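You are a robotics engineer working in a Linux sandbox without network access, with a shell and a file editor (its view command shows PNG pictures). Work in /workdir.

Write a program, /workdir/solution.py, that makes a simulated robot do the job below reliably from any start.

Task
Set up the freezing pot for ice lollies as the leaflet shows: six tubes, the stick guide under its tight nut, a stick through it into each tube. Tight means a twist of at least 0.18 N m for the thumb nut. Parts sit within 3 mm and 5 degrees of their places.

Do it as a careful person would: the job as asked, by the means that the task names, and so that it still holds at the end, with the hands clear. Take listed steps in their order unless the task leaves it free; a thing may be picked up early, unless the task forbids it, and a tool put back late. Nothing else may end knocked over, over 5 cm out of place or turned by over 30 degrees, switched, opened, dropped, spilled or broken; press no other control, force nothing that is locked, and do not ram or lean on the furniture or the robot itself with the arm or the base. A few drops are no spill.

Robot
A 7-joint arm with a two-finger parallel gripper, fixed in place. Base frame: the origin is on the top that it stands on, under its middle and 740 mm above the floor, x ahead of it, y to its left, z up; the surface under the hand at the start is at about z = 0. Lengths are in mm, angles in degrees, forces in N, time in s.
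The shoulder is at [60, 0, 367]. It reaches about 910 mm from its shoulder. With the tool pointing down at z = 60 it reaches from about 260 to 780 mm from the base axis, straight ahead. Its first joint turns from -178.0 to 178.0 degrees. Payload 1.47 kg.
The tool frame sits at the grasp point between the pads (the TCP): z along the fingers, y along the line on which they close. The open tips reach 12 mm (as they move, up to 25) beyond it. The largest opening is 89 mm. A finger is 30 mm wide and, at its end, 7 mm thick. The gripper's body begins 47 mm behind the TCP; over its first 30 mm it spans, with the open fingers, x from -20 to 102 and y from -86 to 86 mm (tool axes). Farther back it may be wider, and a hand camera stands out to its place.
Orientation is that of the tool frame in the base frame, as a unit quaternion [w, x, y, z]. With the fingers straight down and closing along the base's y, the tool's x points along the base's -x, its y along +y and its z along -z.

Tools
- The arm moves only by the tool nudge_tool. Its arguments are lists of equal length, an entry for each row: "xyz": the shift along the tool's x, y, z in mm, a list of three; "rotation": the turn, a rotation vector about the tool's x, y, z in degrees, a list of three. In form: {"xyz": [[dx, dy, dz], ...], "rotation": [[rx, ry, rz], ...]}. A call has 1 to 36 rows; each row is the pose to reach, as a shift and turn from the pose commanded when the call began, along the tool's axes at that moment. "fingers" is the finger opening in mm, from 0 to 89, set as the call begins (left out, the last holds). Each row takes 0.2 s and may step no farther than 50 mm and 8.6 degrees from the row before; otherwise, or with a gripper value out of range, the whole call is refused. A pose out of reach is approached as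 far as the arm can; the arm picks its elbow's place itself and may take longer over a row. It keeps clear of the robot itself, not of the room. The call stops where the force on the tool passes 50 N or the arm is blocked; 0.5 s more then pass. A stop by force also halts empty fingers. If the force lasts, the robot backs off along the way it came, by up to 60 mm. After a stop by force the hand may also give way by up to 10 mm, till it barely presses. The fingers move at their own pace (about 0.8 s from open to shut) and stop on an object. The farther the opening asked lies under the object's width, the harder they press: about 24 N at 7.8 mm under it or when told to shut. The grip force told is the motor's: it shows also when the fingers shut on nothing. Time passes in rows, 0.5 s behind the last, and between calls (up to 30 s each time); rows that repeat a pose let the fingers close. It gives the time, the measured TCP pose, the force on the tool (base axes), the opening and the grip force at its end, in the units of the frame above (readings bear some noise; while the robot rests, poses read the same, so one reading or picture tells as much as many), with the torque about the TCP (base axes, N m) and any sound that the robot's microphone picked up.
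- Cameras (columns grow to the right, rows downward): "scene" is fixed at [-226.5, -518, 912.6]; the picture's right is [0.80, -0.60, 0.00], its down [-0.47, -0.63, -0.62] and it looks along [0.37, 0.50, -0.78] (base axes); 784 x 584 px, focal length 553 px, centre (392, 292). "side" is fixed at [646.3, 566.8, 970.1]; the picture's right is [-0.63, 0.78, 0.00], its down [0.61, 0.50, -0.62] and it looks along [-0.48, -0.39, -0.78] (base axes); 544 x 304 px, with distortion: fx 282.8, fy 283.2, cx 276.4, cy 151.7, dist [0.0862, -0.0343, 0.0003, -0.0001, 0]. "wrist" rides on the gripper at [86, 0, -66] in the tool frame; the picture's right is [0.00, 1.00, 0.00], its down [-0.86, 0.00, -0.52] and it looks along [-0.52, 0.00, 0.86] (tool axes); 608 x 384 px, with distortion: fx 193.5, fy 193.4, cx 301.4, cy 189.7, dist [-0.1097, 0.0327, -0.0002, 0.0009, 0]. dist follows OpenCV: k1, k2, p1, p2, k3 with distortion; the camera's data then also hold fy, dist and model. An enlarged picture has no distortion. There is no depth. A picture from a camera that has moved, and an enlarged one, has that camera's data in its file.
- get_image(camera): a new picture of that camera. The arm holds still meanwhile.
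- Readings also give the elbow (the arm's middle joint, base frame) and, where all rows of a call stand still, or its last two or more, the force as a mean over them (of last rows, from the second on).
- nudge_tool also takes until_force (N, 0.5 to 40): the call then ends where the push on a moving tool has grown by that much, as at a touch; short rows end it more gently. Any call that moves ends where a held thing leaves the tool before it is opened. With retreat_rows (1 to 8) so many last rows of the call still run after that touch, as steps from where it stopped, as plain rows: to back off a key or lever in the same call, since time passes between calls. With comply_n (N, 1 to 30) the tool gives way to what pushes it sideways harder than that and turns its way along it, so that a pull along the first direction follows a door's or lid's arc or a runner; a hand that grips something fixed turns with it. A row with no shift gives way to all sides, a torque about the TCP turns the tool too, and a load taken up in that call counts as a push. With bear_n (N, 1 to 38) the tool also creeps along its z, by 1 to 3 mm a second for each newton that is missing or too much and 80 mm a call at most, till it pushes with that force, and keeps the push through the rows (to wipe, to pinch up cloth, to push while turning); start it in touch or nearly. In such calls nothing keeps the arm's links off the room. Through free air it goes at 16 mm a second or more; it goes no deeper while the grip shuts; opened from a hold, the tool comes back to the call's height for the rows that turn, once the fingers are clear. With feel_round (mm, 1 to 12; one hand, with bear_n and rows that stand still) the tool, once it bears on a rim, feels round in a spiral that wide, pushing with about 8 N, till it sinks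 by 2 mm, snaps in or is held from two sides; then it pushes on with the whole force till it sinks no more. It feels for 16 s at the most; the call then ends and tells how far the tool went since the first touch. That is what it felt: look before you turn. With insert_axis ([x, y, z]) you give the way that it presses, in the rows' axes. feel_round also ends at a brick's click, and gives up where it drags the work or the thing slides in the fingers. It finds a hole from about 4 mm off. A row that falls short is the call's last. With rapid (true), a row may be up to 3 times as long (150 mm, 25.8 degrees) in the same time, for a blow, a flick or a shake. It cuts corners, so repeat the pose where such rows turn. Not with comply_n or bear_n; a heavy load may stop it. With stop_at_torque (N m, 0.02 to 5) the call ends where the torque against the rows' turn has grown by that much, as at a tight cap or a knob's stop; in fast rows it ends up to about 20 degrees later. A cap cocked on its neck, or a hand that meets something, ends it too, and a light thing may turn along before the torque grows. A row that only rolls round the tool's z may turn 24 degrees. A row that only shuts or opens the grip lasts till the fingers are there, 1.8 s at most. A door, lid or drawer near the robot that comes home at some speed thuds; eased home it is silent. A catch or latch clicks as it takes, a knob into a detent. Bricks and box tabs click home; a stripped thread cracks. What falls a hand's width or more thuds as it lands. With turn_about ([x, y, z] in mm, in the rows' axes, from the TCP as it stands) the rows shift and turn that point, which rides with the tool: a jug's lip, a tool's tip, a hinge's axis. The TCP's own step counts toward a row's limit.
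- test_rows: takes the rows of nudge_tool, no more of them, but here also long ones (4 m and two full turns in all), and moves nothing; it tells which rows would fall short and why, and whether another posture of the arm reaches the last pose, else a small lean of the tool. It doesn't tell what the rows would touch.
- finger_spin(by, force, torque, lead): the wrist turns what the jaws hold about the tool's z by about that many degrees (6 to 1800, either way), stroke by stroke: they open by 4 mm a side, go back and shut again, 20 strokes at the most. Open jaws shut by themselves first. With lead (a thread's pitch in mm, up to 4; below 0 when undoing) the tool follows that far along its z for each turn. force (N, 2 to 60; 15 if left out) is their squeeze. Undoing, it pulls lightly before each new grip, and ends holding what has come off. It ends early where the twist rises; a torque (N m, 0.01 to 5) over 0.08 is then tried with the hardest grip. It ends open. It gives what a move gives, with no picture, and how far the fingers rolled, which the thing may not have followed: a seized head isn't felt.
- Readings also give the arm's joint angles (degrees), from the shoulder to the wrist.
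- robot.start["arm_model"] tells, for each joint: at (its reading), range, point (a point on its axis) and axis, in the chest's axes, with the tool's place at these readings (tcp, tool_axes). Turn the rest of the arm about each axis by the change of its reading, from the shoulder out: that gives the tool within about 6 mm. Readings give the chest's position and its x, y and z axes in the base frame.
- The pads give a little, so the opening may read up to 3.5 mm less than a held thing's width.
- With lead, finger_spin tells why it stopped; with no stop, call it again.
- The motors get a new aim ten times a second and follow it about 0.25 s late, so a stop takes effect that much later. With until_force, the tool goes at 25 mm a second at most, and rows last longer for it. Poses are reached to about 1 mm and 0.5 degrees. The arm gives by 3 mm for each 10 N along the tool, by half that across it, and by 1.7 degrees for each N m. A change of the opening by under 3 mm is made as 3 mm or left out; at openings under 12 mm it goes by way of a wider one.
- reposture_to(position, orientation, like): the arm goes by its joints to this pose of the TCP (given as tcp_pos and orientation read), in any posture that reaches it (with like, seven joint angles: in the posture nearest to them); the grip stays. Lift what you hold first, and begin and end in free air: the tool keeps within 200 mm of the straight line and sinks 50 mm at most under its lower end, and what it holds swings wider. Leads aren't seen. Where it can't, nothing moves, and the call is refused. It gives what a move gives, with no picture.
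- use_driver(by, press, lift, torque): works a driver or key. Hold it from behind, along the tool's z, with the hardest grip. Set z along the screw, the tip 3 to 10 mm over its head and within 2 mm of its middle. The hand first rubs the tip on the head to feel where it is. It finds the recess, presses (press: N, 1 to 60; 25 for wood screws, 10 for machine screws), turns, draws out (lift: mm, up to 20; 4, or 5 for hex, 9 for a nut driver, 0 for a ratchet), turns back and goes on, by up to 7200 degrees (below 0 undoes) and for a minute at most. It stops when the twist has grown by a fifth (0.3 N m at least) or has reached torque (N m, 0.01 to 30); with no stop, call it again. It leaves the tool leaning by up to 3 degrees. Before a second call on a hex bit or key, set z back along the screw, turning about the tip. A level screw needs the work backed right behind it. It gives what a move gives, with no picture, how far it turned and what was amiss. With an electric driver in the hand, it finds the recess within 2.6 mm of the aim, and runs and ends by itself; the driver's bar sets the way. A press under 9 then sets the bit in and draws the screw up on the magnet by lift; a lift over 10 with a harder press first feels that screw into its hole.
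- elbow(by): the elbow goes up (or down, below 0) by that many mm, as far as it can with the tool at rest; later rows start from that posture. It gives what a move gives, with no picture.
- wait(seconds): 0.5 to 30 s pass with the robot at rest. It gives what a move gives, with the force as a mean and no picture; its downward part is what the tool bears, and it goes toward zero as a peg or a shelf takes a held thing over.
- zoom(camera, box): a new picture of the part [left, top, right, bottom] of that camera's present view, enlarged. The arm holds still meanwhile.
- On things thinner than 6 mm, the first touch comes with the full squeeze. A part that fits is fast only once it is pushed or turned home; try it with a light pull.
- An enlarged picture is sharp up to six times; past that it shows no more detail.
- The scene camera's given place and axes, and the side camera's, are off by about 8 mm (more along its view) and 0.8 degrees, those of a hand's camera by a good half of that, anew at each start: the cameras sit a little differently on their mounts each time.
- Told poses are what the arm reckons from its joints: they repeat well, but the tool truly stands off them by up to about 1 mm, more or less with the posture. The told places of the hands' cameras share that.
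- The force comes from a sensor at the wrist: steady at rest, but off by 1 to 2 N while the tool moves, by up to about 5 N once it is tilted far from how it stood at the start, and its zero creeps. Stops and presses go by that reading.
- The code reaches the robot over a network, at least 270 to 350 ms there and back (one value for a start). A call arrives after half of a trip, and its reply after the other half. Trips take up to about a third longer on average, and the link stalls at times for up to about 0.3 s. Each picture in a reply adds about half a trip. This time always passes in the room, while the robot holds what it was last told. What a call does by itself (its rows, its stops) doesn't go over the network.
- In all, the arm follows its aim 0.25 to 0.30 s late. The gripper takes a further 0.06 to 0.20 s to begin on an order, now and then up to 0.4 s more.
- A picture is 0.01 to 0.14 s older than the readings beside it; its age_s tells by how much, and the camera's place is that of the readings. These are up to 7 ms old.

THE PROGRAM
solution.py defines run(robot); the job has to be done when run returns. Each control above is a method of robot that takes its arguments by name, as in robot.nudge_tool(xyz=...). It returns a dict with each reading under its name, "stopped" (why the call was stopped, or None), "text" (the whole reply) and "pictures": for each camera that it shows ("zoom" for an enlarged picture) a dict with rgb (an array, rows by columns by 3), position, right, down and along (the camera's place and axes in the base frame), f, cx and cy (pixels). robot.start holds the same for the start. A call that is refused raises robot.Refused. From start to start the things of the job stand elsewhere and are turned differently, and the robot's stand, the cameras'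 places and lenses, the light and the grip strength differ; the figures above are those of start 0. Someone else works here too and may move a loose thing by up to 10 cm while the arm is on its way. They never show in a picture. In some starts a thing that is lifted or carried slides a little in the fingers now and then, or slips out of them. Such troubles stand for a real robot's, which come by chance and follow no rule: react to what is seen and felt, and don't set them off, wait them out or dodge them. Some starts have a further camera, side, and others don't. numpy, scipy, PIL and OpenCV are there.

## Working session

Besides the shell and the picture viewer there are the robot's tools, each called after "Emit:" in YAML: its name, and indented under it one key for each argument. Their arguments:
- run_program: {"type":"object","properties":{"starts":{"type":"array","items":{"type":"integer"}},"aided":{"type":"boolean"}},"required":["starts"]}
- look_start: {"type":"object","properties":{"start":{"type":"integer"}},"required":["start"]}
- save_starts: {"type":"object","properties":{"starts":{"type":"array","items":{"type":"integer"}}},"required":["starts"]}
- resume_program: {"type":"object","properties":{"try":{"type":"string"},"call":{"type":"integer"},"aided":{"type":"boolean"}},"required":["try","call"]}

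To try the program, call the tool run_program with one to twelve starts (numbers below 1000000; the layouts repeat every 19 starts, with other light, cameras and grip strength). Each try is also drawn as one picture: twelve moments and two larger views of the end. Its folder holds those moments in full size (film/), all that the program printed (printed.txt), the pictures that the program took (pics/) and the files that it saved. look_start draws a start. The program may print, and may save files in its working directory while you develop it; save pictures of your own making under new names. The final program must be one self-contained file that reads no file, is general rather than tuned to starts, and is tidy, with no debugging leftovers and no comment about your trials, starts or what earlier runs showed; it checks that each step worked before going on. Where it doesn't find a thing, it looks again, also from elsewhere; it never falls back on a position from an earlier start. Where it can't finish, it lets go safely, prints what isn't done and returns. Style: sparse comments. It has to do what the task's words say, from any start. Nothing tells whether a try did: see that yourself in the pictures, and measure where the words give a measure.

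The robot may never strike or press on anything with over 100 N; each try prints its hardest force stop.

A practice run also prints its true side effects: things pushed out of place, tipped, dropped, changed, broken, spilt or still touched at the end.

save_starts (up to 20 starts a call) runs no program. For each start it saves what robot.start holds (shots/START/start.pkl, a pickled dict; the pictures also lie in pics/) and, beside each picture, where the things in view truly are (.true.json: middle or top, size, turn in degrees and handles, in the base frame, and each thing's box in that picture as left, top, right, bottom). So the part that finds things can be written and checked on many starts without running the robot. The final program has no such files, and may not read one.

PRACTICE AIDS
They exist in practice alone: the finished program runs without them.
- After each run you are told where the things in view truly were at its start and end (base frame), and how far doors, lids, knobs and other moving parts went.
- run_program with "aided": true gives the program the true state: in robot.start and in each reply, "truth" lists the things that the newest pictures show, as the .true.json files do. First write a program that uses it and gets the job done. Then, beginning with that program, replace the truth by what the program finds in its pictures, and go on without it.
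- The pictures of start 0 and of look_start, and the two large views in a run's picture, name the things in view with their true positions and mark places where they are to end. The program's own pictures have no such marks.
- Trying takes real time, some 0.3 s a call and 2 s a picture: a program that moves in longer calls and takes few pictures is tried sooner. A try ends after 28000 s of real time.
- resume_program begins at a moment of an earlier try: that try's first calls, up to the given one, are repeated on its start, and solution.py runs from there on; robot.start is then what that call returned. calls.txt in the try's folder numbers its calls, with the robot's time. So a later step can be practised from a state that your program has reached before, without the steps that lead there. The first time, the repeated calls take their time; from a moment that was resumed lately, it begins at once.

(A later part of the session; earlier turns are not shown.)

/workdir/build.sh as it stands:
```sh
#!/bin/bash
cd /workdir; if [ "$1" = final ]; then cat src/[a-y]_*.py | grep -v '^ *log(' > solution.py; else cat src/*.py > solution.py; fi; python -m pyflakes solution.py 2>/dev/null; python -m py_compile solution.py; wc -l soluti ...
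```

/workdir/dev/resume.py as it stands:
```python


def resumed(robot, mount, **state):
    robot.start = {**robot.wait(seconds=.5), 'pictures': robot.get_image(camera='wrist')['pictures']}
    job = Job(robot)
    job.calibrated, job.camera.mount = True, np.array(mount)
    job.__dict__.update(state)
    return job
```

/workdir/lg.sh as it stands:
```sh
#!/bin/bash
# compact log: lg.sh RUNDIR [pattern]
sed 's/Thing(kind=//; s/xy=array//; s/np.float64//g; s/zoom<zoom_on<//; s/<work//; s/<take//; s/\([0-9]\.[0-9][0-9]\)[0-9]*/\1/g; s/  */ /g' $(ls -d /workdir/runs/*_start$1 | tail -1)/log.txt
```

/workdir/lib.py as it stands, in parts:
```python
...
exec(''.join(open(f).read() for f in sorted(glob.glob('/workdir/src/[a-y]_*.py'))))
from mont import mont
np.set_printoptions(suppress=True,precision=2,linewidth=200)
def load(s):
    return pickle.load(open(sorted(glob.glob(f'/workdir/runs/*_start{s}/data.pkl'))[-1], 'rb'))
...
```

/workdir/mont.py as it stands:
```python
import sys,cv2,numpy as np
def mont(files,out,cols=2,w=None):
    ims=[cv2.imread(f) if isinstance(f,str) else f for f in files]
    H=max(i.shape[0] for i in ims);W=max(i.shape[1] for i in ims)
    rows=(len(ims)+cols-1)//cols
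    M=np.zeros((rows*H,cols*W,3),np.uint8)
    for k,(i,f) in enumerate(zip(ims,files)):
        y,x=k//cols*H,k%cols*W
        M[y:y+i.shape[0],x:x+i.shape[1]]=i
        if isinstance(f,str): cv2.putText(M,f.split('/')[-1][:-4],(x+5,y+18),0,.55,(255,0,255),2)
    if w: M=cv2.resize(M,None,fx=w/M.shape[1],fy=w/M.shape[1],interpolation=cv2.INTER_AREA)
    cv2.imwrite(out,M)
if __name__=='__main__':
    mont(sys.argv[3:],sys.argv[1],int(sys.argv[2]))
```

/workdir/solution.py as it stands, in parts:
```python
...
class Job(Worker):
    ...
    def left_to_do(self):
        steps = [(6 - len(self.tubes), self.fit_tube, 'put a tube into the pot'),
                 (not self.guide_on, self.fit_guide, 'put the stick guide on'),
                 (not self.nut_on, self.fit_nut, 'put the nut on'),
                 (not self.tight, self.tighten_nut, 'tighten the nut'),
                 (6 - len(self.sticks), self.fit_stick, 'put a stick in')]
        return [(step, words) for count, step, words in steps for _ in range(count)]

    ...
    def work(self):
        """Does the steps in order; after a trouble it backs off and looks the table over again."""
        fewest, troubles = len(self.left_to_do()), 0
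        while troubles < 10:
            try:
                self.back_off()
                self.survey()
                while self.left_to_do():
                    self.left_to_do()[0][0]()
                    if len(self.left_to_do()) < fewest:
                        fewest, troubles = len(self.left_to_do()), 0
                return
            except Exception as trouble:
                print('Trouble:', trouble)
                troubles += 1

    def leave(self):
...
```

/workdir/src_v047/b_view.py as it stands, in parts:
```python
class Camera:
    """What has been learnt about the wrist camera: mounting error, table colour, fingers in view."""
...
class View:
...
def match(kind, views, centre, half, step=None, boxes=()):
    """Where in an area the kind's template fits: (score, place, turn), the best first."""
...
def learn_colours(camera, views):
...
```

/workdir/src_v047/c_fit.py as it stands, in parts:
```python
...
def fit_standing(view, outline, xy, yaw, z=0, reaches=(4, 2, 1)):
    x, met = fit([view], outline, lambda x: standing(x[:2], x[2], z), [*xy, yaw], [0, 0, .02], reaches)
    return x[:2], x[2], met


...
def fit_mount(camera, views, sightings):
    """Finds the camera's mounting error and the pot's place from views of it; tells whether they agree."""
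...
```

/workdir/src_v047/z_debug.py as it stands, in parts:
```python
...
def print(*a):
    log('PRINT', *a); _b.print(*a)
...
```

Emit:
run_program:
  starts: [190,191,192,193,194,195,196,197,198,199]

```text
start 190: the program ran to its end; ended at 890 s after 434 calls; force stops 0; side effects: none; picture: runs/047_start190/film.png
truly, at the start (base frame, mm): freezing pot middle [393.0, 31.0, 56.0], turned 169.0 degrees; lolly tube middle [499.0, 285.0, 38.0], turned -112.0 degrees; lolly tube middle [215.0, 125.0, 38.0], turned 127.0 degrees; lolly tube middle [168.0, 536.0, 38.0], turned 52.0 degrees; lolly tube middle [292.0, 226.0, 38.0], turned -58.0 degrees; lolly tube middle [104.0, 332.0, 13.0], turned 80.0 degrees; lolly tube middle [347.0, 198.0, 38.0], turned 94.0 degrees; stick guide middle [424.0, -226.0, 6.0], turned 90.0 degrees; bamboo stick middle [211.0, -402.0, 68.0], turned -96.0 degrees; bamboo stick middle [207.0, -446.0, 68.0], turned -96.0 degrees; bamboo stick middle [256.0, -407.0, 68.0], turned -96.0 degrees; bamboo stick middle [252.0, -450.0, 68.0], turned -96.0 degrees; bamboo stick middle [301.0, -411.0, 68.0], turned -96.0 degrees; bamboo stick middle [297.0, -455.0, 68.0], turned -96.0 degrees; thumb nut middle [180.0, -27.0, 7.0], turned -96.0 degrees; leaflet middle [642.0, 126.0, 133.0], turned -90.0 degrees
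truly, at the end (base frame, mm): freezing pot middle [393.0, 31.0, 56.0], turned 169.0 degrees; lolly tube middle [411.0, -22.0, 46.0], turned 155.0 degrees; lolly tube middle [357.0, -12.0, 46.0], turned 133.0 degrees; lolly tube middle [430.0, 73.0, 46.0], turned -1.0 degrees; lolly tube middle [375.0, 84.0, 46.0], turned -34.0 degrees; lolly tube middle [449.0, 20.0, 46.0], turned 51.0 degrees; lolly tube middle [338.0, 42.0, 46.0], turned 69.0 degrees; stick guide middle [393.0, 31.0, 91.0], turned 109.0 degrees; bamboo stick middle [374.0, 84.0, 72.0], turned -19.0 degrees; bamboo stick middle [448.0, 20.0, 72.0], turned -20.0 degrees; bamboo stick middle [355.0, -11.0, 72.0], turned -52.0 degrees; bamboo stick middle [429.0, 73.0, 72.0], turned -32.0 degrees; bamboo stick middle [338.0, 42.0, 72.0], turned -34.0 degrees; bamboo stick middle [411.0, -21.0, 72.0], turned -55.0 degrees; thumb nut middle [393.0, 31.0, 104.0], turned -73.0 degrees; leaflet middle [642.0, 126.0, 133.0], turned -90.0 degrees
Done.

start 191: the program ran to its end; ended at 819 s after 387 calls; force stops 0; side effects: none; picture: runs/047_start191/film.png
truly, at the start (base frame, mm): freezing pot middle [569.0, -61.0, 56.0], turned 34.0 degrees; lolly tube middle [462.0, -281.0, 38.0], turned -55.0 degrees; lolly tube middle [588.0, -251.0, 38.0], turned 42.0 degrees; lolly tube middle [670.0, -355.0, 38.0], turned 167.0 degrees; lolly tube middle [777.0, -46.0, 38.0], turned 4.0 degrees; lolly tube middle [527.0, -228.0, 38.0], turned 85.0 degrees; lolly tube middle [681.0, -162.0, 38.0], turned 156.0 degrees; stick guide middle [388.0, 27.0, 6.0], turned 130.0 degrees; bamboo stick middle [345.0, 321.0, 68.0], turned 166.0 degrees; bamboo stick middle [303.0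, 332.0, 68.0], turned 166.0 degrees; bamboo stick middle [335.0, 277.0, 68.0], turned 166.0 degrees; bamboo stick middle [292.0, 288.0, 68.0], turned 166.0 degrees; bamboo stick middle [324.0, 234.0, 68.0], turned 166.0 degrees; bamboo stick middle [281.0, 244.0, 68.0], turned 166.0 degrees; thumb nut middle [451.0, -156.0, 7.0], turned -172.0 degrees; stick block middle [313.0, 283.0, 19.0], turned 166.0 degrees
truly, at the end (base frame, mm): freezing pot middle [569.0, -61.0, 56.0], turned 34.0 degrees; lolly tube middle [616.0, -30.0, 46.0], turned -31.0 degrees; lolly tube middle [566.0, -5.0, 46.0], turned 16.0 degrees; lolly tube middle [620.0, -86.0, 46.0], turned -170.0 degrees; lolly tube middle [573.0, -117.0, 46.0], turned 48.0 degrees; lolly tube middle [523.0, -92.0, 46.0], turned 99.0 degrees; lolly tube middle [519.0, -37.0, 46.0], turned 159.0 degrees; stick guide middle [569.0, -61.0, 91.0], turned 94.0 degrees; bamboo stick middle [572.0, -117.0, 72.0], turned 103.0 degrees; bamboo stick middle [619.0, -85.0, 72.0], turned 109.0 degrees; bamboo stick middle [523.0, -92.0, 72.0], turned 121.0 degrees; bamboo stick middle [615.0, -29.0, 72.0], turned 108.0 degrees; bamboo stick middle [518.0, -36.0, 72.0], turned 124.0 degrees; bamboo stick middle [564.0, -5.0, 72.0], turned 124.0 degrees; thumb nut middle [569.0, -61.0, 104.0], turned -74.0 degrees; leaflet middle [245.0, -328.0, 133.0], turned 141.0 degrees
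Done.

start 192: the program ran to its end; ended at 1395 s after 723 calls; force stops 0; side effects: none; picture: runs/047_start192/film.png
truly, at the start (base frame, mm): freezing pot middle [536.0, -259.0, 56.0], turned -126.0 degrees; lolly tube middle [320.0, -58.0, 38.0], turned -120.0 degrees; lolly tube middle [174.0, 53.0, 13.0], turned 145.0 degrees; lolly tube middle [527.0, -48.0, 38.0], turned 96.0 degrees; lolly tube middle [545.0, 137.0, 38.0], turned -56.0 degrees; lolly tube middle [496.0, 116.0, 38.0], turned -121.0 degrees; lolly tube middle [346.0, 249.0, 38.0], turned -21.0 degrees; stick guide middle [735.0, -158.0, 6.0], turned -66.0 degrees; bamboo stick middle [647.0, -412.0, 68.0], turned -27.0 degrees; bamboo stick middle [686.0, -432.0, 68.0], turned -27.0 degrees; bamboo stick middle [667.0, -372.0, 68.0], turned -27.0 degrees; bamboo stick middle [706.0, -392.0, 68.0], turned -27.0 degrees; bamboo stick middle [687.0, -332.0, 68.0], turned -27.0 degrees; bamboo stick middle [727.0, -351.0, 68.0], turned -27.0 degrees; thumb nut middle [182.0, -49.0, 7.0], turned 174.0 degrees; tube block middle [297.0, 99.0, 16.0], turned -45.0 degrees
truly, at the end (base frame, mm): freezing pot middle [536.0, -259.0, 56.0], turned -126.0 degrees; lolly tube middle [513.0, -209.0, 46.0], turned -130.0 degrees; lolly tube middle [592.0, -265.0, 46.0], turned 158.0 degrees; lolly tube middle [480.0, -254.0, 46.0], turned 78.0 degrees; lolly tube middle [569.0, -213.0, 46.0], turned -72.0 degrees; lolly tube middle [503.0, -304.0, 46.0], turned -120.0 degrees; lolly tube middle [558.0, -310.0, 46.0], turned -131.0 degrees; stick guide middle [536.0, -259.0, 91.0], turned -66.0 degrees; bamboo stick middle [502.0, -304.0, 72.0], turned -23.0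 degrees; bamboo stick middle [591.0, -265.0, 72.0], turned -12.0 degrees; bamboo stick middle [513.0, -208.0, 72.0], turned -24.0 degrees; bamboo stick middle [558.0, -310.0, 72.0], turned -12.0 degrees; bamboo stick middle [479.0, -254.0, 72.0], turned -24.0 degrees; bamboo stick middle [568.0, -214.0, 72.0], turned -24.0 degrees; thumb nut middle [536.0, -259.0, 104.0], turned 77.0 degrees; stick block middle [686.0, -384.0, 19.0], turned -27.0 degrees
Trouble: a move did not arrive (stopped in row 5: the held thing left the tool; the commanded pose is now the measured one)
Trouble: a move did not arrive (stopped in row 5: the held thing left the tool; the commanded pose is now the measured one)
Trouble: a move did not arrive (stopped in row 5: the held thing left the tool; the commanded pose is now the measured one)
Trouble: the fingers missed the guide
Trouble: the held thing left the tool; the commanded pose is now the measured one
Trouble: the nut stood on its edge
Trouble: the nut stood on its edge
Done.

start 193: the program ran to its end; ended at 920 s after 440 calls; force stops 0; side effects: none; picture: runs/047_start193/film.png
truly, at the start (base frame, mm): freezing pot middle [384.0, 139.0, 56.0], turned -4.0 degrees; lolly tube middle [650.0, 86.0, 38.0], turned 12.0 degrees; lolly tube middle [629.0, 15.0, 38.0], turned 67.0 degrees; lolly tube middle [600.0, 429.0, 38.0], turned -120.0 degrees; lolly tube middle [799.0, 188.0, 38.0], turned -125.0 degrees; lolly tube middle [540.0, 59.0, 38.0], turned -155.0 degrees; lolly tube middle [517.0, 394.0, 38.0], turned 32.0 degrees; stick guide middle [233.0, -26.0, 6.0], turned -135.0 degrees; bamboo stick middle [193.0, -299.0, 68.0], turned -112.0 degrees; bamboo stick middle [177.0, -340.0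, 68.0], turned -112.0 degrees; bamboo stick middle [235.0, -316.0, 68.0], turned -112.0 degrees; bamboo stick middle [218.0, -357.0, 68.0], turned -112.0 degrees; bamboo stick middle [276.0, -333.0, 68.0], turned -112.0 degrees; bamboo stick middle [260.0, -374.0, 68.0], turned -112.0 degrees; thumb nut middle [513.0, 289.0, 7.0], turned -96.0 degrees; tube block middle [665.0, 269.0, 16.0], turned -135.0 degrees
truly, at the end (base frame, mm): freezing pot middle [385.0, 139.0, 56.0], turned -4.0 degrees; lolly tube middle [360.0, 190.0, 46.0], turned 85.0 degrees; lolly tube middle [354.0, 93.0, 46.0], turned 92.0 degrees; lolly tube middle [416.0, 185.0, 46.0], turned -138.0 degrees; lolly tube middle [440.0, 136.0, 46.0], turned -21.0 degrees; lolly tube middle [329.0, 144.0, 46.0], turned -142.0 degrees; lolly tube middle [409.0, 89.0, 46.0], turned -47.0 degrees; stick guide middle [385.0, 139.0, 91.0], turned -4.0 degrees; bamboo stick middle [328.0, 142.0, 72.0], turned -26.0 degrees; bamboo stick middle [409.0, 88.0, 72.0], turned -39.0 degrees; bamboo stick middle [353.0, 92.0, 72.0], turned -26.0 degrees; bamboo stick middle [416.0, 185.0, 72.0], turned -26.0 degrees; bamboo stick middle [359.0, 189.0, 72.0], turned -39.0 degrees; bamboo stick middle [440.0, 135.0, 72.0], turned -27.0 degrees; thumb nut middle [385.0, 139.0, 104.0], turned -114.0 degrees; tube block middle [665.0, 269.0, 16.0], turned -135.0 degrees
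Trouble: the fingers missed the guide
Done.

start 194: the program ran to its end; ended at 2128 s after 1052 calls; force stops 0; side effects: none; picture: runs/047_start194/film.png
truly, at the start (base frame, mm): freezing pot middle [308.0, 196.0, 56.0], turned -11.0 degrees; lolly tube middle [251.0, 355.0, 38.0], turned 45.0 degrees; lolly tube middle [58.0, 582.0, 38.0], turned 179.0 degrees; lolly tube middle [360.0, 680.0, 38.0], turned -118.0 degrees; lolly tube middle [278.0, 432.0, 38.0], turned -176.0 degrees; lolly tube middle [359.0, 415.0, 38.0], turned 149.0 degrees; lolly tube middle [118.0, 518.0, 38.0], turned -137.0 degrees; stick guide middle [241.0, -53.0, 6.0], turned -92.0 degrees; bamboo stick middle [245.0, -171.0, 68.0], turned -127.0 degrees; bamboo stick middle [219.0, -206.0, 68.0], turned -127.0 degrees; bamboo stick middle [281.0, -198.0, 68.0], turned -127.0 degrees; bamboo stick middle [255.0, -233.0, 68.0], turned -127.0 degrees; bamboo stick middle [317.0, -224.0, 68.0], turned -127.0 degrees; bamboo stick middle [291.0, -260.0, 68.0], turned -127.0 degrees; thumb nut middle [383.0, 542.0, 7.0], turned 167.0 degrees; tube block middle [280.0, 560.0, 16.0], turned -90.0 degrees
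truly, at the end (base frame, mm): freezing pot middle [308.0, 196.0, 56.0], turned -11.0 degrees; lolly tube middle [271.0, 153.0, 46.0], turned 17.0 degrees; lolly tube middle [288.0, 249.0, 46.0], turned 163.0 degrees; lolly tube middle [312.0, 695.0, 13.0], turned -108.0 degrees; lolly tube middle [326.0, 144.0, 46.0], turned -158.0 degrees; lolly tube middle [253.0, 206.0, 46.0], turned 123.0 degrees; lolly tube middle [362.0, 186.0, 46.0], turned -178.0 degrees; stick guide middle [241.0, -53.0, 6.0], turned -92.0 degrees; bamboo stick middle [245.0, -171.0, 68.0], turned -127.0 degrees; bamboo stick middle [219.0, -206.0, 68.0], turned -127.0 degrees; bamboo stick middle [281.0, -198.0, 68.0], turned -127.0 degrees; bamboo stick middle [255.0, -233.0, 68.0], turned -127.0 degrees; bamboo stick middle [317.0, -224.0, 68.0], turned -127.0 degrees; bamboo stick middle [291.0, -260.0, 68.0], turned -127.0 degrees; thumb nut middle [383.0, 542.0, 7.0], turned 167.0 degrees; leaflet middle [616.0, 217.0, 133.0], turned -79.0 degrees
Trouble: a move did not arrive (stopped in row 4: the held thing left the tool; the commanded pose is now the measured one)
Trouble: a move did not arrive (stopped in row 5: the held thing left the tool; the commanded pose is now the measured one)
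Trouble: a move did not arrive (stopped in row 5: the held thing left the tool; the commanded pose is now the measured one)
Trouble: the held thing left the tool; the commanded pose is now the measured one
Trouble: no tube was found that the hand can get at
Trouble: a move did not arrive (out of reach)
Trouble: no tube was found that the hand can get at
Trouble: a move did not arrive (out of reach)
Trouble: no tube was found that the hand can get at
Trouble: a move did not arrive (out of reach)
Trouble: a move did not arrive (out of reach)
Trouble: a move did not arrive (out of reach)
Trouble: no tube was found that the hand can get at
Trouble: a move did not arrive (out of reach)
Not done: put a tube into the pot (1x), put the stick guide on (1x), put the nut on (1x), tighten the nut (1x), put a stick in (6x)

start 195: the program ran to its end; ended at 919 s after 451 calls; force stops 0; side effects: none; picture: runs/047_start195/film.png
truly, at the start (base frame, mm): freezing pot middle [312.0, -62.0, 56.0], turned -136.0 degrees; lolly tube middle [369.0, 147.0, 38.0], turned -94.0 degrees; lolly tube middle [451.0, -1.0, 38.0], turned 83.0 degrees; lolly tube middle [394.0, 209.0, 38.0], turned -111.0 degrees; lolly tube middle [514.0, 275.0, 38.0], turned -124.0 degrees; lolly tube middle [359.0, 84.0, 38.0], turned -120.0 degrees; lolly tube middle [748.0, 88.0, 38.0], turned -129.0 degrees; stick guide middle [144.0, -166.0, 6.0], turned -130.0 degrees; bamboo stick middle [67.0, -289.0, 68.0], turned -116.0 degrees; bamboo stick middle [48.0, -328.0, 68.0], turned -116.0 degrees; bamboo stick middle [107.0, -308.0, 68.0], turned -116.0 degrees; bamboo stick middle [88.0, -348.0, 68.0], turned -116.0 degrees; bamboo stick middle [148.0, -328.0,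 68.0], turned -116.0 degrees; bamboo stick middle [129.0, -368.0, 68.0], turned -116.0 degrees; thumb nut middle [520.0, 94.0, 7.0], turned -158.0 degrees; stick block middle [98.0, -328.0, 19.0], turned -116.0 degrees
truly, at the end (base frame, mm): freezing pot middle [312.0, -62.0, 56.0], turned -136.0 degrees; lolly tube middle [298.0, -8.0, 46.0], turned -146.0 degrees; lolly tube middle [258.0, -46.0, 46.0], turned -21.0 degrees; lolly tube middle [325.0, -116.0, 46.0], turned -171.0 degrees; lolly tube middle [353.0, -23.0, 46.0], turned -147.0 degrees; lolly tube middle [271.0, -100.0, 46.0], turned -127.0 degrees; lolly tube middle [366.0, -77.0, 46.0], turned -152.0 degrees; stick guide middle [312.0, -62.0, 91.0], turned -16.0 degrees; bamboo stick middle [298.0, -7.0, 72.0], turned -33.0 degrees; bamboo stick middle [365.0, -77.0, 72.0], turned -24.0 degrees; bamboo stick middle [271.0, -100.0, 72.0], turned -74.0 degrees; bamboo stick middle [352.0, -23.0, 72.0], turned -55.0 degrees; bamboo stick middle [259.0, -45.0, 72.0], turned -159.0 degrees; bamboo stick middle [325.0, -115.0, 72.0], turned -75.0 degrees; thumb nut middle [312.0, -62.0, 104.0], turned 144.0 degrees; leaflet middle [626.0, -196.0, 133.0], turned -154.0 degrees
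Trouble: the held thing left the tool; the commanded pose is now the measured one
Done.

start 196: the program ran to its end; ended at 1072 s after 535 calls; force stops 0; side effects: none; picture: runs/047_start196/film.png
truly, at the start (base frame, mm): freezing pot middle [441.0, -247.0, 56.0], turned 172.0 degrees; lolly tube middle [477.0, -533.0, 38.0], turned 123.0 degrees; lolly tube middle [196.0, -265.0, 38.0], turned -149.0 degrees; lolly tube middle [289.0, -752.0, 38.0], turned -26.0 degrees; lolly tube middle [472.0, -631.0, 38.0], turned 120.0 degrees; lolly tube middle [142.0, -383.0, 38.0], turned 99.0 degrees; lolly tube middle [285.0, -447.0, 38.0], turned -81.0 degrees; stick guide middle [215.0, -70.0, 6.0], turned 80.0 degrees; bamboo stick middle [329.0, 124.0, 68.0], turned 66.0 degrees; bamboo stick middle [346.0, 165.0, 68.0], turned 66.0 degrees; bamboo stick middle [287.0, 142.0, 68.0], turned 66.0 degrees; bamboo stick middle [305.0, 183.0, 68.0], turned 66.0 degrees; bamboo stick middle [246.0, 161.0, 68.0], turned 66.0 degrees; bamboo stick middle [264.0, 201.0, 68.0], turned 66.0 degrees; thumb nut middle [166.0, -213.0, 7.0], turned -83.0 degrees; stick block middle [296.0, 162.0, 19.0], turned 66.0 degrees
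truly, at the end (base frame, mm): freezing pot middle [441.0, -247.0, 56.0], turned 172.0 degrees; lolly tube middle [407.0, -292.0, 46.0], turned 79.0 degrees; lolly tube middle [387.0, -240.0, 46.0], turned -122.0 degrees; lolly tube middle [496.0, -254.0, 46.0], turned 42.0 degrees; lolly tube middle [463.0, -299.0, 46.0], turned 115.0 degrees; lolly tube middle [475.0, -203.0, 46.0], turned -173.0 degrees; lolly tube middle [420.0, -196.0, 46.0], turned -49.0 degrees; stick guide middle [442.0, -247.0, 91.0], turned 112.0 degrees; bamboo stick middle [386.0, -239.0, 72.0], turned 13.0 degrees; bamboo stick middle [408.0, -291.0, 72.0], turned 5.0 degrees; bamboo stick middle [420.0, -195.0, 72.0], turned 8.0 degrees; bamboo stick middle [475.0, -202.0, 72.0], turned 28.0 degrees; bamboo stick middle [462.0, -298.0, 72.0], turned -13.0 degrees; bamboo stick middle [497.0, -254.0, 72.0], turned -7.0 degrees; thumb nut middle [441.0, -247.0, 104.0], turned -88.0 degrees
Trouble: the held thing left the tool; the commanded pose is now the measured one
Trouble: a move did not arrive (stopped in row 7: the held thing left the tool; the commanded pose is now the measured one)
Done.

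start 197: the program ran to its end; ended at 796 s after 383 calls; force stops 0; side effects: none; picture: runs/047_start197/film.png
truly, at the start (base frame, mm): freezing pot middle [344.0, 175.0, 56.0], turned 89.0 degrees; lolly tube middle [209.0, 353.0, 38.0], turned -136.0 degrees; lolly tube middle [467.0, 704.0, 38.0], turned -161.0 degrees; lolly tube middle [325.0, 313.0, 38.0], turned 96.0 degrees; lolly tube middle [282.0, 388.0, 38.0], turned 99.0 degrees; lolly tube middle [177.0, 594.0, 38.0], turned 175.0 degrees; lolly tube middle [192.0, 154.0, 38.0], turned 24.0 degrees; stick guide middle [290.0, -53.0, 6.0], turned -92.0 degrees; bamboo stick middle [240.0, -192.0, 68.0], turned -96.0 degrees; bamboo stick middle [236.0, -236.0, 68.0], turned -96.0 degrees; bamboo stick middle [285.0, -197.0, 68.0], turned -96.0 degrees; bamboo stick middle [280.0, -240.0, 68.0], turned -96.0 degrees; bamboo stick middle [330.0, -201.0, 68.0], turned -96.0 degrees; bamboo stick middle [325.0, -245.0, 68.0], turned -96.0 degrees; thumb nut middle [117.0, 390.0, 7.0], turned -50.0 degrees; stick block middle [283.0, -219.0, 19.0], turned -96.0 degrees
truly, at the end (base frame, mm): freezing pot middle [344.0, 175.0, 56.0], turned 89.0 degrees; lolly tube middle [393.0, 146.0, 46.0], turned 176.0 degrees; lolly tube middle [394.0, 202.0, 46.0], turned -92.0 degrees; lolly tube middle [295.0, 148.0, 46.0], turned 77.0 degrees; lolly tube middle [296.0, 204.0, 46.0], turned 54.0 degrees; lolly tube middle [345.0, 231.0, 46.0], turned 146.0 degrees; lolly tube middle [342.0, 119.0, 46.0], turned 45.0 degrees; stick guide middle [344.0, 175.0, 91.0], turned -92.0 degrees; bamboo stick middle [297.0, 204.0, 72.0], turned -17.0 degrees; bamboo stick middle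 [394.0, 202.0, 72.0], turned -15.0 degrees; bamboo stick middle [342.0, 118.0, 72.0], turned -42.0 degrees; bamboo stick middle [391.0, 145.0, 72.0], turned -43.0 degrees; bamboo stick middle [294.0, 148.0, 72.0], turned -40.0 degrees; bamboo stick middle [345.0, 232.0, 72.0], turned -24.0 degrees; thumb nut middle [344.0, 175.0, 104.0], turned -109.0 degrees; leaflet middle [575.0, 273.0, 133.0], turned -90.0 degrees
Done.

start 198: the program ran to its end; ended at 898 s after 443 calls; force stops 0; side effects: none; picture: runs/047_start198/film.png
truly, at the start (base frame, mm): freezing pot middle [382.0, 114.0, 56.0], turned -34.0 degrees; lolly tube middle [121.0, 342.0, 38.0], turned 133.0 degrees; lolly tube middle [226.0, 281.0, 38.0], turned 2.0 degrees; lolly tube middle [183.0, 569.0, 38.0], turned -89.0 degrees; lolly tube middle [322.0, 309.0, 38.0], turned -93.0 degrees; lolly tube middle [438.0, 457.0, 38.0], turned 138.0 degrees; lolly tube middle [401.0, 387.0, 38.0], turned 46.0 degrees; stick guide middle [245.0, -125.0, 6.0], turned -59.0 degrees; bamboo stick middle [183.0, -318.0, 68.0], turned -56.0 degrees; bamboo stick middle [207.0, -354.0, 68.0], turned -56.0 degrees; bamboo stick middle [220.0, -293.0, 68.0], turned -56.0 degrees; bamboo stick middle [245.0, -329.0, 68.0], turned -56.0 degrees; bamboo stick middle [258.0, -268.0, 68.0], turned -56.0 degrees; bamboo stick middle [282.0, -304.0, 68.0], turned -56.0 degrees; thumb nut middle [188.0, 196.0, 7.0], turned 100.0 degrees; stick block middle [232.0, -311.0, 19.0], turned -56.0 degrees
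truly, at the end (base frame, mm): freezing pot middle [290.0, 96.0, 56.0], turned -36.0 degrees; lolly tube middle [283.0, 40.0, 46.0], turned 95.0 degrees; lolly tube middle [239.0, 73.0, 46.0], turned -32.0 degrees; lolly tube middle [341.0, 119.0, 46.0], turned -139.0 degrees; lolly tube middle [243.0, 129.0, 46.0], turned -140.0 degrees; lolly tube middle [334.0, 64.0, 46.0], turned 85.0 degrees; lolly tube middle [295.0, 152.0, 46.0], turned 37.0 degrees; stick guide middle [290.0, 96.0, 91.0], turned -36.0 degrees; bamboo stick middle [295.0, 152.0, 72.0], turned 37.0 degrees; bamboo stick middle [340.0, 119.0, 72.0], turned 37.0 degrees; bamboo stick middle [243.0, 129.0, 72.0], turned 27.0 degrees; bamboo stick middle [334.0, 63.0, 72.0], turned 8.0 degrees; bamboo stick middle [239.0, 73.0, 72.0], turned -106.0 degrees; bamboo stick middle [283.0, 40.0, 72.0], turned -8.0 degrees; thumb nut middle [290.0, 96.0, 104.0], turned 60.0 degrees; leaflet middle [648.0, 165.0, 133.0], turned -88.0 degrees
Trouble: the pot was not seen from enough sides
Done.

start 199: the program ran to its end; ended at 835 s after 392 calls; force stops 0; side effects: none; picture: runs/047_start199/film.png
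truly, at the start (base frame, mm): freezing pot middle [441.0, -64.0, 56.0], turned -26.0 degrees; lolly tube middle [431.0, 306.0, 38.0], turned -142.0 degrees; lolly tube middle [411.0, 364.0, 38.0], turned -90.0 degrees; lolly tube middle [508.0, 158.0, 38.0], turned -114.0 degrees; lolly tube middle [405.0, 209.0, 38.0], turned 42.0 degrees; lolly tube middle [451.0, 176.0, 38.0], turned -173.0 degrees; lolly tube middle [489.0, 276.0, 38.0], turned -161.0 degrees; stick guide middle [281.0, 156.0, 6.0], turned -25.0 degrees; bamboo stick middle [205.0, -226.0, 68.0], turned -107.0 degrees; bamboo stick middle [192.0, -268.0, 68.0], turned -107.0 degrees; bamboo stick middle [248.0, -239.0, 68.0], turned -107.0 degrees; bamboo stick middle [235.0, -281.0, 68.0], turned -107.0 degrees; bamboo stick middle [291.0, -252.0, 68.0], turned -107.0 degrees; bamboo stick middle [279.0, -294.0, 68.0], turned -107.0 degrees; thumb nut middle [730.0, 250.0, 7.0], turned 55.0 degrees; leaflet middle [650.0, -207.0, 133.0], turned -139.0 degrees
truly, at the end (base frame, mm): freezing pot middle [440.0, -64.0, 56.0], turned -26.0 degrees; lolly tube middle [487.0, -33.0, 46.0], turned 168.0 degrees; lolly tube middle [491.0, -88.0, 46.0], turned -143.0 degrees; lolly tube middle [391.0, -39.0, 46.0], turned -144.0 degrees; lolly tube middle [437.0, -8.0, 46.0], turned 63.0 degrees; lolly tube middle [394.0, -96.0, 46.0], turned 180.0 degrees; lolly tube middle [444.0, -120.0, 46.0], turned 112.0 degrees; stick guide middle [440.0, -64.0, 91.0], turned -87.0 degrees; bamboo stick middle [443.0, -119.0, 72.0], turned -86.0 degrees; bamboo stick middle [490.0, -89.0, 72.0], turned -56.0 degrees; bamboo stick middle [393.0, -94.0, 72.0], turned -66.0 degrees; bamboo stick middle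 [487.0, -33.0, 72.0], turned -66.0 degrees; bamboo stick middle [390.0, -39.0, 72.0], turned -80.0 degrees; bamboo stick middle [437.0, -8.0, 72.0], turned -63.0 degrees; thumb nut middle [440.0, -64.0, 104.0], turned 17.0 degrees; leaflet middle [650.0, -207.0, 133.0], turned -139.0 degrees
Done.
```

```bash
cd /workdir; ls runs/047_start194 | head; wc -l runs/047_start194/calls.txt; sed -n 1,6p runs/047_start194/calls.txt | cut -c1-250; grep -n -i 'reach\|left' runs/047_start194/calls.txt | cut -c1-200 | head -30
```

```text
calls.txt
film
film.png
pics
printed.txt
solution.py
1045 runs/047_start194/calls.txt
1 0.9 s nudge_tool
2 2.1 s nudge_tool
3 3.2 s nudge_tool
4 4.6 s reposture_to
5 6.7 s reposture_to
6 8.7 s reposture_to
```

View /workdir/runs/047_start194/film.png

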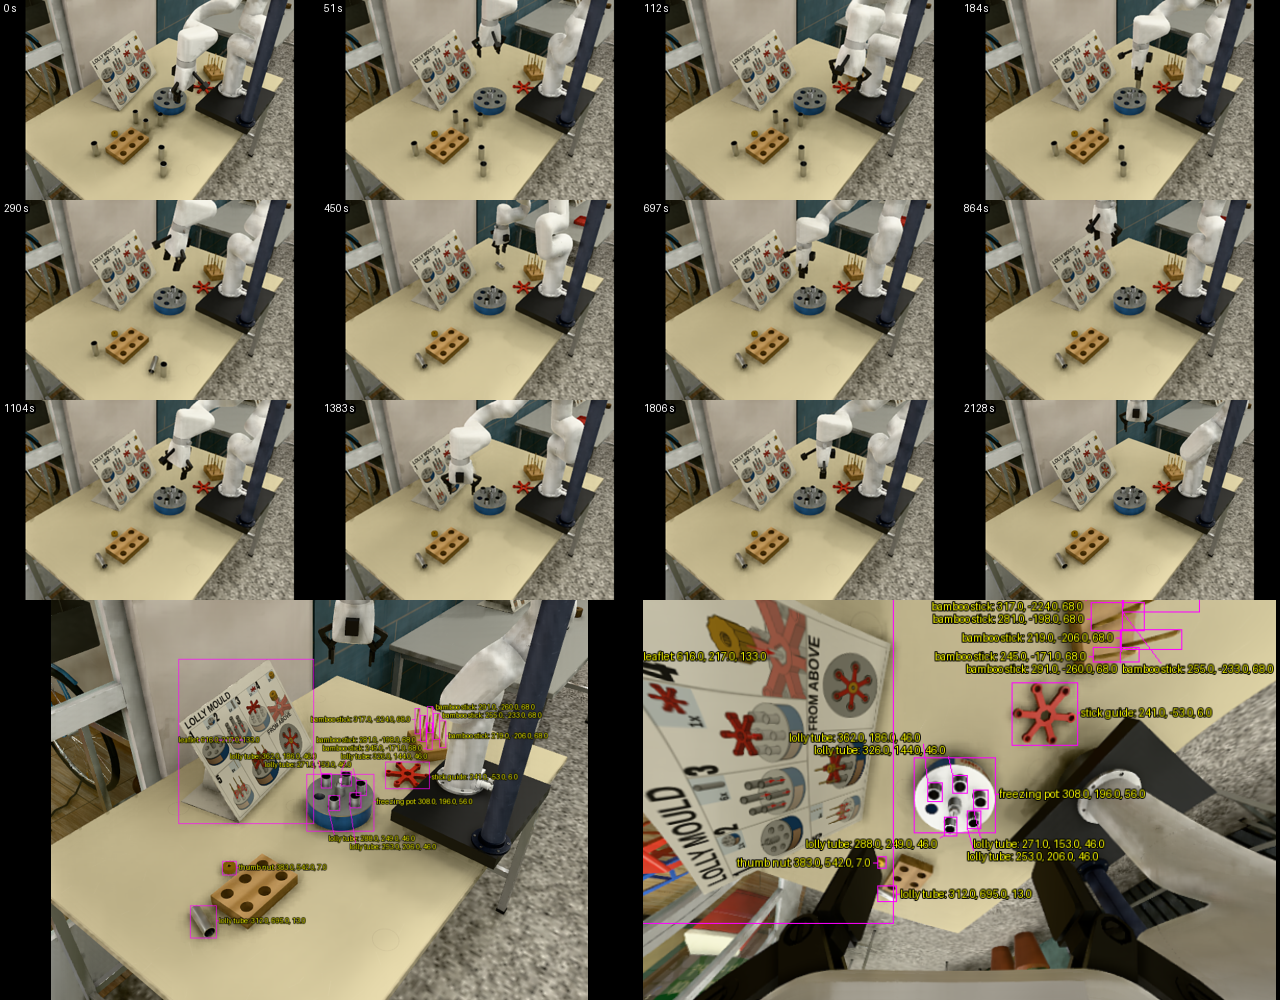

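```bash
cd /workdir && ls runs/047_start194/pics | wc -l; ls runs/047_start194/pics | head -40 | tr '\n' ' '; cat runs/047_start194/pics/$(ls runs/047_start194/pics | grep zoom.json | head -1); echo; awk '$2>640 && $2<900' runs/047_start194/calls.txt | awk '{printf "%s:%s:%s ", $1,$2,substr($4,1,3)}'
```

```text
676
000_scene.json 000_scene.png 000_side.json 000_side.png 000_wrist.json 000_wrist.png 008_wrist.json 008_wrist.png 012_wrist.json 012_wrist.png 015_wrist.json 015_wrist.png 018_wrist.json 018_wrist.png 020_wrist.json 020_wrist.png 024_wrist.json 024_wrist.png 028_wrist.json 028_wrist.png 030_wrist.json 030_wrist.png 033_zoom.json 033_zoom.png 035_zoom.json 035_zoom.png 038_zoom.json 038_zoom.png 040_zoom.json 040_zoom.png 043_zoom.json 043_zoom.png 046_zoom.json 046_zoom.png 050_zoom.json 050_zoom.png 064_wrist.json 064_wrist.png 068_wrist.json 068_wrist.png {"position": [302.5, 212.7, 377.1], "right": [-0.9452, -0.3264, -0.0037], "down": [-0.2808, 0.8074, 0.5189], "along": [-0.1664, 0.4915, -0.8548], "f": 454.6, "cx": 307.1, "cy": 489.6, "age_s": 0.099}
338:641.1:rep 339:643.7:nud 340:645.1:nud 341:646.4:nud 342:648.6:nud 343:650.8:rep 344:653.5:nud 345:657.0:nud 346:658.3:nud 347:660.5:nud 348:663.2:rep 349:665.4:rep 350:665.7:zoo 351:667.6:nud 352:669.7:nud 353:672.5:nud 354:674.0:nud 355:676.3:nud 356:677.7:rep 357:679.4:rep 358:681.1:rep 359:681.5:zoo 360:685.1:rep 361:687.0:nud 362:693.4:nud 363:694.7:nud 364:697.0:nud 365:699.4:rep 366:699.7:zoo 367:702.8:nud 368:704.3:nud 369:706.1:nud 370:707.6:nud 371:709.1:rep 372:711.0:rep 373:711.3:get 374:713.2:rep 375:714.8:rep 376:715.1:get 377:717.0:rep 378:718.8:rep 379:719.1:get 380:722.1:rep 381:722.5:get 382:724.4:rep 383:724.7:get 384:726.7:rep 385:729.0:rep 386:729.4:get 387:731.2:rep 388:733.0:rep 389:733.3:get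 390:735.6:rep 391:736.0:get 392:743.7:rep 393:744.1:zoo 394:748.8:nud 395:750.4:rep 396:752.2:rep 397:752.7:get 398:754.4:rep 399:756.0:rep 400:756.4:get 401:758.2:rep 402:759.7:rep 403:760.0:get 404:762.3:rep 405:762.7:get 406:764.9:rep 407:765.3:get 408:767.8:rep 409:769.4:rep 410:769.8:get 411:771.6:rep 412:773.1:rep 413:773.6:get 414:776.7:rep 415:777.1:get 416:784.2:rep 417:785.7:rep 418:786.0:zoo 419:820.4:rep 420:820.8:zoo 421:823.6:rep 422:823.9:zoo 423:826.6:rep 424:827.0:zoo 425:829.7:rep 426:830.1:zoo 427:835.9:rep 428:836.2:zoo 429:839.0:rep 430:839.5:zoo 431:842.2:rep 432:842.6:zoo 433:845.4:rep 434:845.8:zoo 435:851.7:rep 436:852.1:zoo 437:854.9:rep 438:855.3:zoo 439:858.0:rep 440:858.3:zoo 441:861.1:rep 442:861.5:zoo 443:864.4:rep 444:866.9:rep 445:868.9:nud 446:870.6:nud 447:872.1:nud 448:873.2:nud 449:874.3:nud 450:877.4:nud 451:878.5:nud 452:881.0:rep 453:881.3:get 454:883.0:rep 455:884.7:rep 456:885.0:get 457:887.0:rep 458:888.8:rep 459:889.1:get 460:891.6:rep 461:891.9:get 462:894.7:rep 463:895.0:get 464:896.8:rep 465:898.6:rep 466:899.0:get 
```

```bash
cd /workdir && cat > offcal.py <<'E'
# offline: mount from the saved pictures of a final-build run
from lib import *
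from PIL import Image
def pics(run):
    out=[]
    for f in sorted(glob.glob(f'/workdir/runs/{run}/pics/*.json'),key=lambda f:int(f.split('/')[-1].split('_')[0])):
        n,k=f.split('/')[-1][:-5].split('_')[:2]
        if k in('wrist','zoom') and int(n)>0: out.append((int(n),k,f))
    return out
def pic(f):
    p=json.load(open(f)); p['rgb']=np.array(Image.open(f[:-5]+'.png').convert('RGB')); return p
def camera(run,xy):
    P=pics(run); cam=Camera()
    learn_colours(cam,[View(pic(f),cam,True) for n,k,f in P if k=='wrist'][:8])
    views,s=[],[]
    for n,k,f in [p for p in P if p[1]=='zoom'][:5]:
        v=View(pic(f),cam)
        for _,*r in match('pot',[v],np.array(xy,float),24,2)[:1]:
            views.append(v); s.append(fit_standing(v,pot_outline,*r)[:2])
    print(fit_mount(cam,views,s),cam.mount)
    return cam
if __name__=='__main__': camera(sys.argv[1],list(map(float,sys.argv[2:4])))
E
grep -n "def log" -r lib.py mock.py | head -2; python offcal.py 047_start194 308 196 2>&1 | tail -3
```

```text
          ~~~~~~~~~^^^^^^^^^^^^^
  File "<string>", line 576, in fit_mount
NameError: name 'log' is not defined
```

```bash
cd /workdir && sed -i 's/^from mont import mont/log=lambda *a:None\nfrom mont import mont/' lib.py && python offcal.py 047_start194 308 196 2>&1 | tail -3
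cat > stage2.sh <<'E'
#!/bin/bash
# stage2.sh "MOUNT" "STATE"  : resume with the plain job
cd /workdir; ./build.sh >/dev/null
{ cat dev/resume.py; echo "
def _run(robot):
    job = resumed(robot, [$1], $2)
    log('RECOVER'); job.work(); job.leave(); print('left', len(job.left_to_do()))"; } >> solution.py; python -m py_compile solution.py
E
chmod +x stage2.sh
```

```text
(array([307.36, 196.48]), np.float64(49.254867880103056), True) [-2.4  -0.29  1.21 -0.1   0.46 -0.16]
```

```bash
cd /workdir && ./stage2.sh "-2.4, -0.29, 1.21, -0.1, 0.46, -0.16" "" && sed -i 's/while troubles < 10:/while troubles < 3:/' solution.py
```

```text
(no output)
```

Emit:
resume_program:
  try: "047_start194"
  call: 366

```text
start 194: the program ran to its end; ended at 1015 s after 166 calls; force stops 0; side effects: none; picture: runs/048_start194/film.png
truly, at the start (base frame, mm): freezing pot middle [308.0, 196.0, 56.0], turned -11.0 degrees; lolly tube middle [251.0, 355.0, 38.0], turned 45.0 degrees; lolly tube middle [58.0, 582.0, 38.0], turned 179.0 degrees; lolly tube middle [360.0, 680.0, 38.0], turned -118.0 degrees; lolly tube middle [278.0, 432.0, 38.0], turned -176.0 degrees; lolly tube middle [359.0, 415.0, 38.0], turned 149.0 degrees; lolly tube middle [118.0, 518.0, 38.0], turned -137.0 degrees; stick guide middle [241.0, -53.0, 6.0], turned -92.0 degrees; bamboo stick middle [245.0, -171.0, 68.0], turned -127.0 degrees; bamboo stick middle [219.0, -206.0, 68.0], turned -127.0 degrees; bamboo stick middle [281.0, -198.0, 68.0], turned -127.0 degrees; bamboo stick middle [255.0, -233.0, 68.0], turned -127.0 degrees; bamboo stick middle [317.0, -224.0, 68.0], turned -127.0 degrees; bamboo stick middle [291.0, -260.0, 68.0], turned -127.0 degrees; thumb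 nut middle [383.0, 542.0, 7.0], turned 167.0 degrees; tube block middle [280.0, 560.0, 16.0], turned -90.0 degrees
truly, at the end (base frame, mm): freezing pot middle [308.0, 196.0, 56.0], turned -11.0 degrees; lolly tube middle [271.0, 153.0, 46.0], turned 17.0 degrees; lolly tube middle [288.0, 249.0, 46.0], turned 163.0 degrees; lolly tube middle [312.0, 695.0, 13.0], turned -108.0 degrees; lolly tube middle [326.0, 144.0, 46.0], turned -158.0 degrees; lolly tube middle [253.0, 206.0, 46.0], turned 123.0 degrees; lolly tube middle [363.0, 186.0, 46.0], turned -178.0 degrees; stick guide middle [241.0, -53.0, 6.0], turned -92.0 degrees; bamboo stick middle [245.0, -171.0, 68.0], turned -127.0 degrees; bamboo stick middle [219.0, -206.0, 68.0], turned -127.0 degrees; bamboo stick middle [281.0, -198.0, 68.0], turned -127.0 degrees; bamboo stick middle [255.0, -233.0, 68.0], turned -127.0 degrees; bamboo stick middle [317.0, -224.0, 68.0], turned -127.0 degrees; bamboo stick middle [291.0, -260.0, 68.0], turned -127.0 degrees; thumb nut middle [383.0, 542.0, 7.0], turned 167.0 degrees; leaflet middle [616.0, 217.0, 133.0], turned -79.0 degrees
Trouble: no tube was found that the hand can get at
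Trouble: a move did not arrive (out of reach)
Trouble: no tube was found that the hand can get at
left 10
```

```bash
cd /workdir && ./lg.sh 194 | grep -vE '^#[0-9]+ ([0-9]+s|pic)' | cut -c1-170; ./lg.sh 194 | grep -B7 -A3 'not arrive' | cut -c1-330; python - <<'E'
import pickle, cv2, numpy as np
d=pickle.load(open('runs/048_start194/data.pkl','rb'))['log']
print([(i,l['tag'].split('<')[2:4]) for i,l in enumerate(d) if not l['tag'].startswith('picture')])
E
```

```text
RECOVER
wall 'wall', ([800.56, -1.27]), yaw=(269.90), z=0.0, slope=0.0, doubtful=False)
pot 'pot', ([307.03, 196.76]), yaw=(-10.38), z=0.0, slope=0.0, doubtful=False) 0.89 {0, 2, 3, 4, 5} {1}
PRINT Trouble: no tube was found that the hand can get at

wall 'wall', ([798.55, 6.34]), yaw=(270.45), z=0.0, slope=0.0, doubtful=False)
pot 'pot', ([307.4 , 196.29]), yaw=(-10.24), z=0.0, slope=0.0, doubtful=False) 0.9 {0, 2, 3, 4, 5} {1}
wall 'wall', ([798.61, 6.34]), yaw=(270.45), z=0.0, slope=0.0, doubtful=False)
pot 'pot', ([307.18, 196.41]), yaw=(-10.38), z=0.0, slope=0.0, doubtful=False) 0.9 {0, 2, 3, 4, 5} {1}
propped 0 [306.29 696.5 19. 153. -12. ] 0
propped 0 [298.31 684.91 26.33 311. 20. ] 0
propped 0.22 [271.83 464. 29.62 179. -8. ] 4
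propped 0.29 [346.5 610. 13. 93. -10. ] 4
propped 0.21 [289.17 462. 28.12 -3. -3. ] 4
REFUSED [ 2.42 -94.8 0. 170.05 -0. 104.75 100.57]
PRINT Trouble: a move did not arrive (out of reach)

wall 'wall', ([800.57, -1.27]), yaw=(269.90), z=0.0, slope=0.0, doubtful=False)
pot 'pot', ([307.15, 196.34]), yaw=(-10.29), z=0.0, slope=0.0, doubtful=False) 0.88 {0, 2, 3, 4, 5} {1}
wall 'wall', ([800.56, -1.27]), yaw=(269.90), z=0.0, slope=0.0, doubtful=False)
pot 'pot', ([307.1 , 196.61]), yaw=(-10.36), z=0.0, slope=0.0, doubtful=False) 0.88 {0, 2, 3, 4, 5} {1}
PRINT Trouble: no tube was found that the hand can get at

PRINT left 10
propped 0.21 [289.17 462. 28.12 -3. -3. ] 4
#107 912s swing<travel<views_round<note_propped_tubes<survey [308.9,249.7,360.0,89.7,-0.7,-1.2] F[-0.5,0.3,0.8] T0.0 w88.4 [44,-24,2,135,0,69,-44] 
#108 915s swing<travel<views_round<note_propped_tubes<survey [241.0,77.6,374.1,-4.9,0.3,-1.1] F[-0.7,0.5,0.9] T0.0 w88.4 [24,-59,0,152,-1,87,29] 
REFUSED [ 2.42 -94.8 0. 170.05 -0. 104.75 100.57]
#110 917s move<swing<travel<views_round [216.3,49.7,363.3,-28.3,0.8,-0.6] F[-0.7,0.4,0.8] T0.0 w88.4 [15,-68,3,157,1,91,44] 
#111 919s move<swing<travel<views_round [192.0,28.7,348.6,-51.7,0.4,-0.2] F[-0.7,0.6,0.8] T0.01 w88.4 [6,-77,4,161,3,96,59] 
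#112 920s move<swing<travel<views_round [191.3,28.5,347.8,-52.2,0.4,-0.2] F[-0.7,0.5,1.1] T0.01 w88.4 [6,-78,4,161,3,96,59] [('out of reach,approached as far as the arm can',"row 1 (row 1: the arm would meet the robot's body; short by 7.0 mm and 5.0 degrees)")]
PRINT Trouble: a move did not arrive (out of reach)

#113 921s grip<back_off [191.3,28.5,347.9,-52.2,0.4,-0.2] F[-0.6,0.6,1.1] T0.0 w88.4 [6,-78,4,161,3,96,59] 
#114 922s back_off [191.3,28.5,347.9,-52.2,0.4,-0.2] F[-0.6,0.6,1.0] T0.01 w88.4 [6,-78,4,161,3,96,59] 
[(0, []), (9, ['look_at_pot', 'survey']), (18, ['look_at_pot', 'survey']), (27, ['look_at_pot', 'survey']), (28, ['views_round', 'note_propped_tubes']), (29, ['views_round', 'note_propped_tubes']), (30, ['views_round', 'note_propped_tubes']), (31, ['views_round', 'note_propped_tubes']), (32, ['views_round', 'note_propped_tubes']), (33, ['views_round', 'note_propped_tubes']), (34, ['views_round', 'note_propped_tubes']), (35, ['views_round', 'note_propped_tubes']), (36, ['views_round', 'note_propped_tubes']), (37, ['views_round', 'note_propped_tubes']), (38, ['views_round', 'note_propped_tubes']), (39, ['views_round', 'note_propped_tubes']), (48, ['look_at_pot', 'survey']), (57, ['look_at_pot', 'survey'])]
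```

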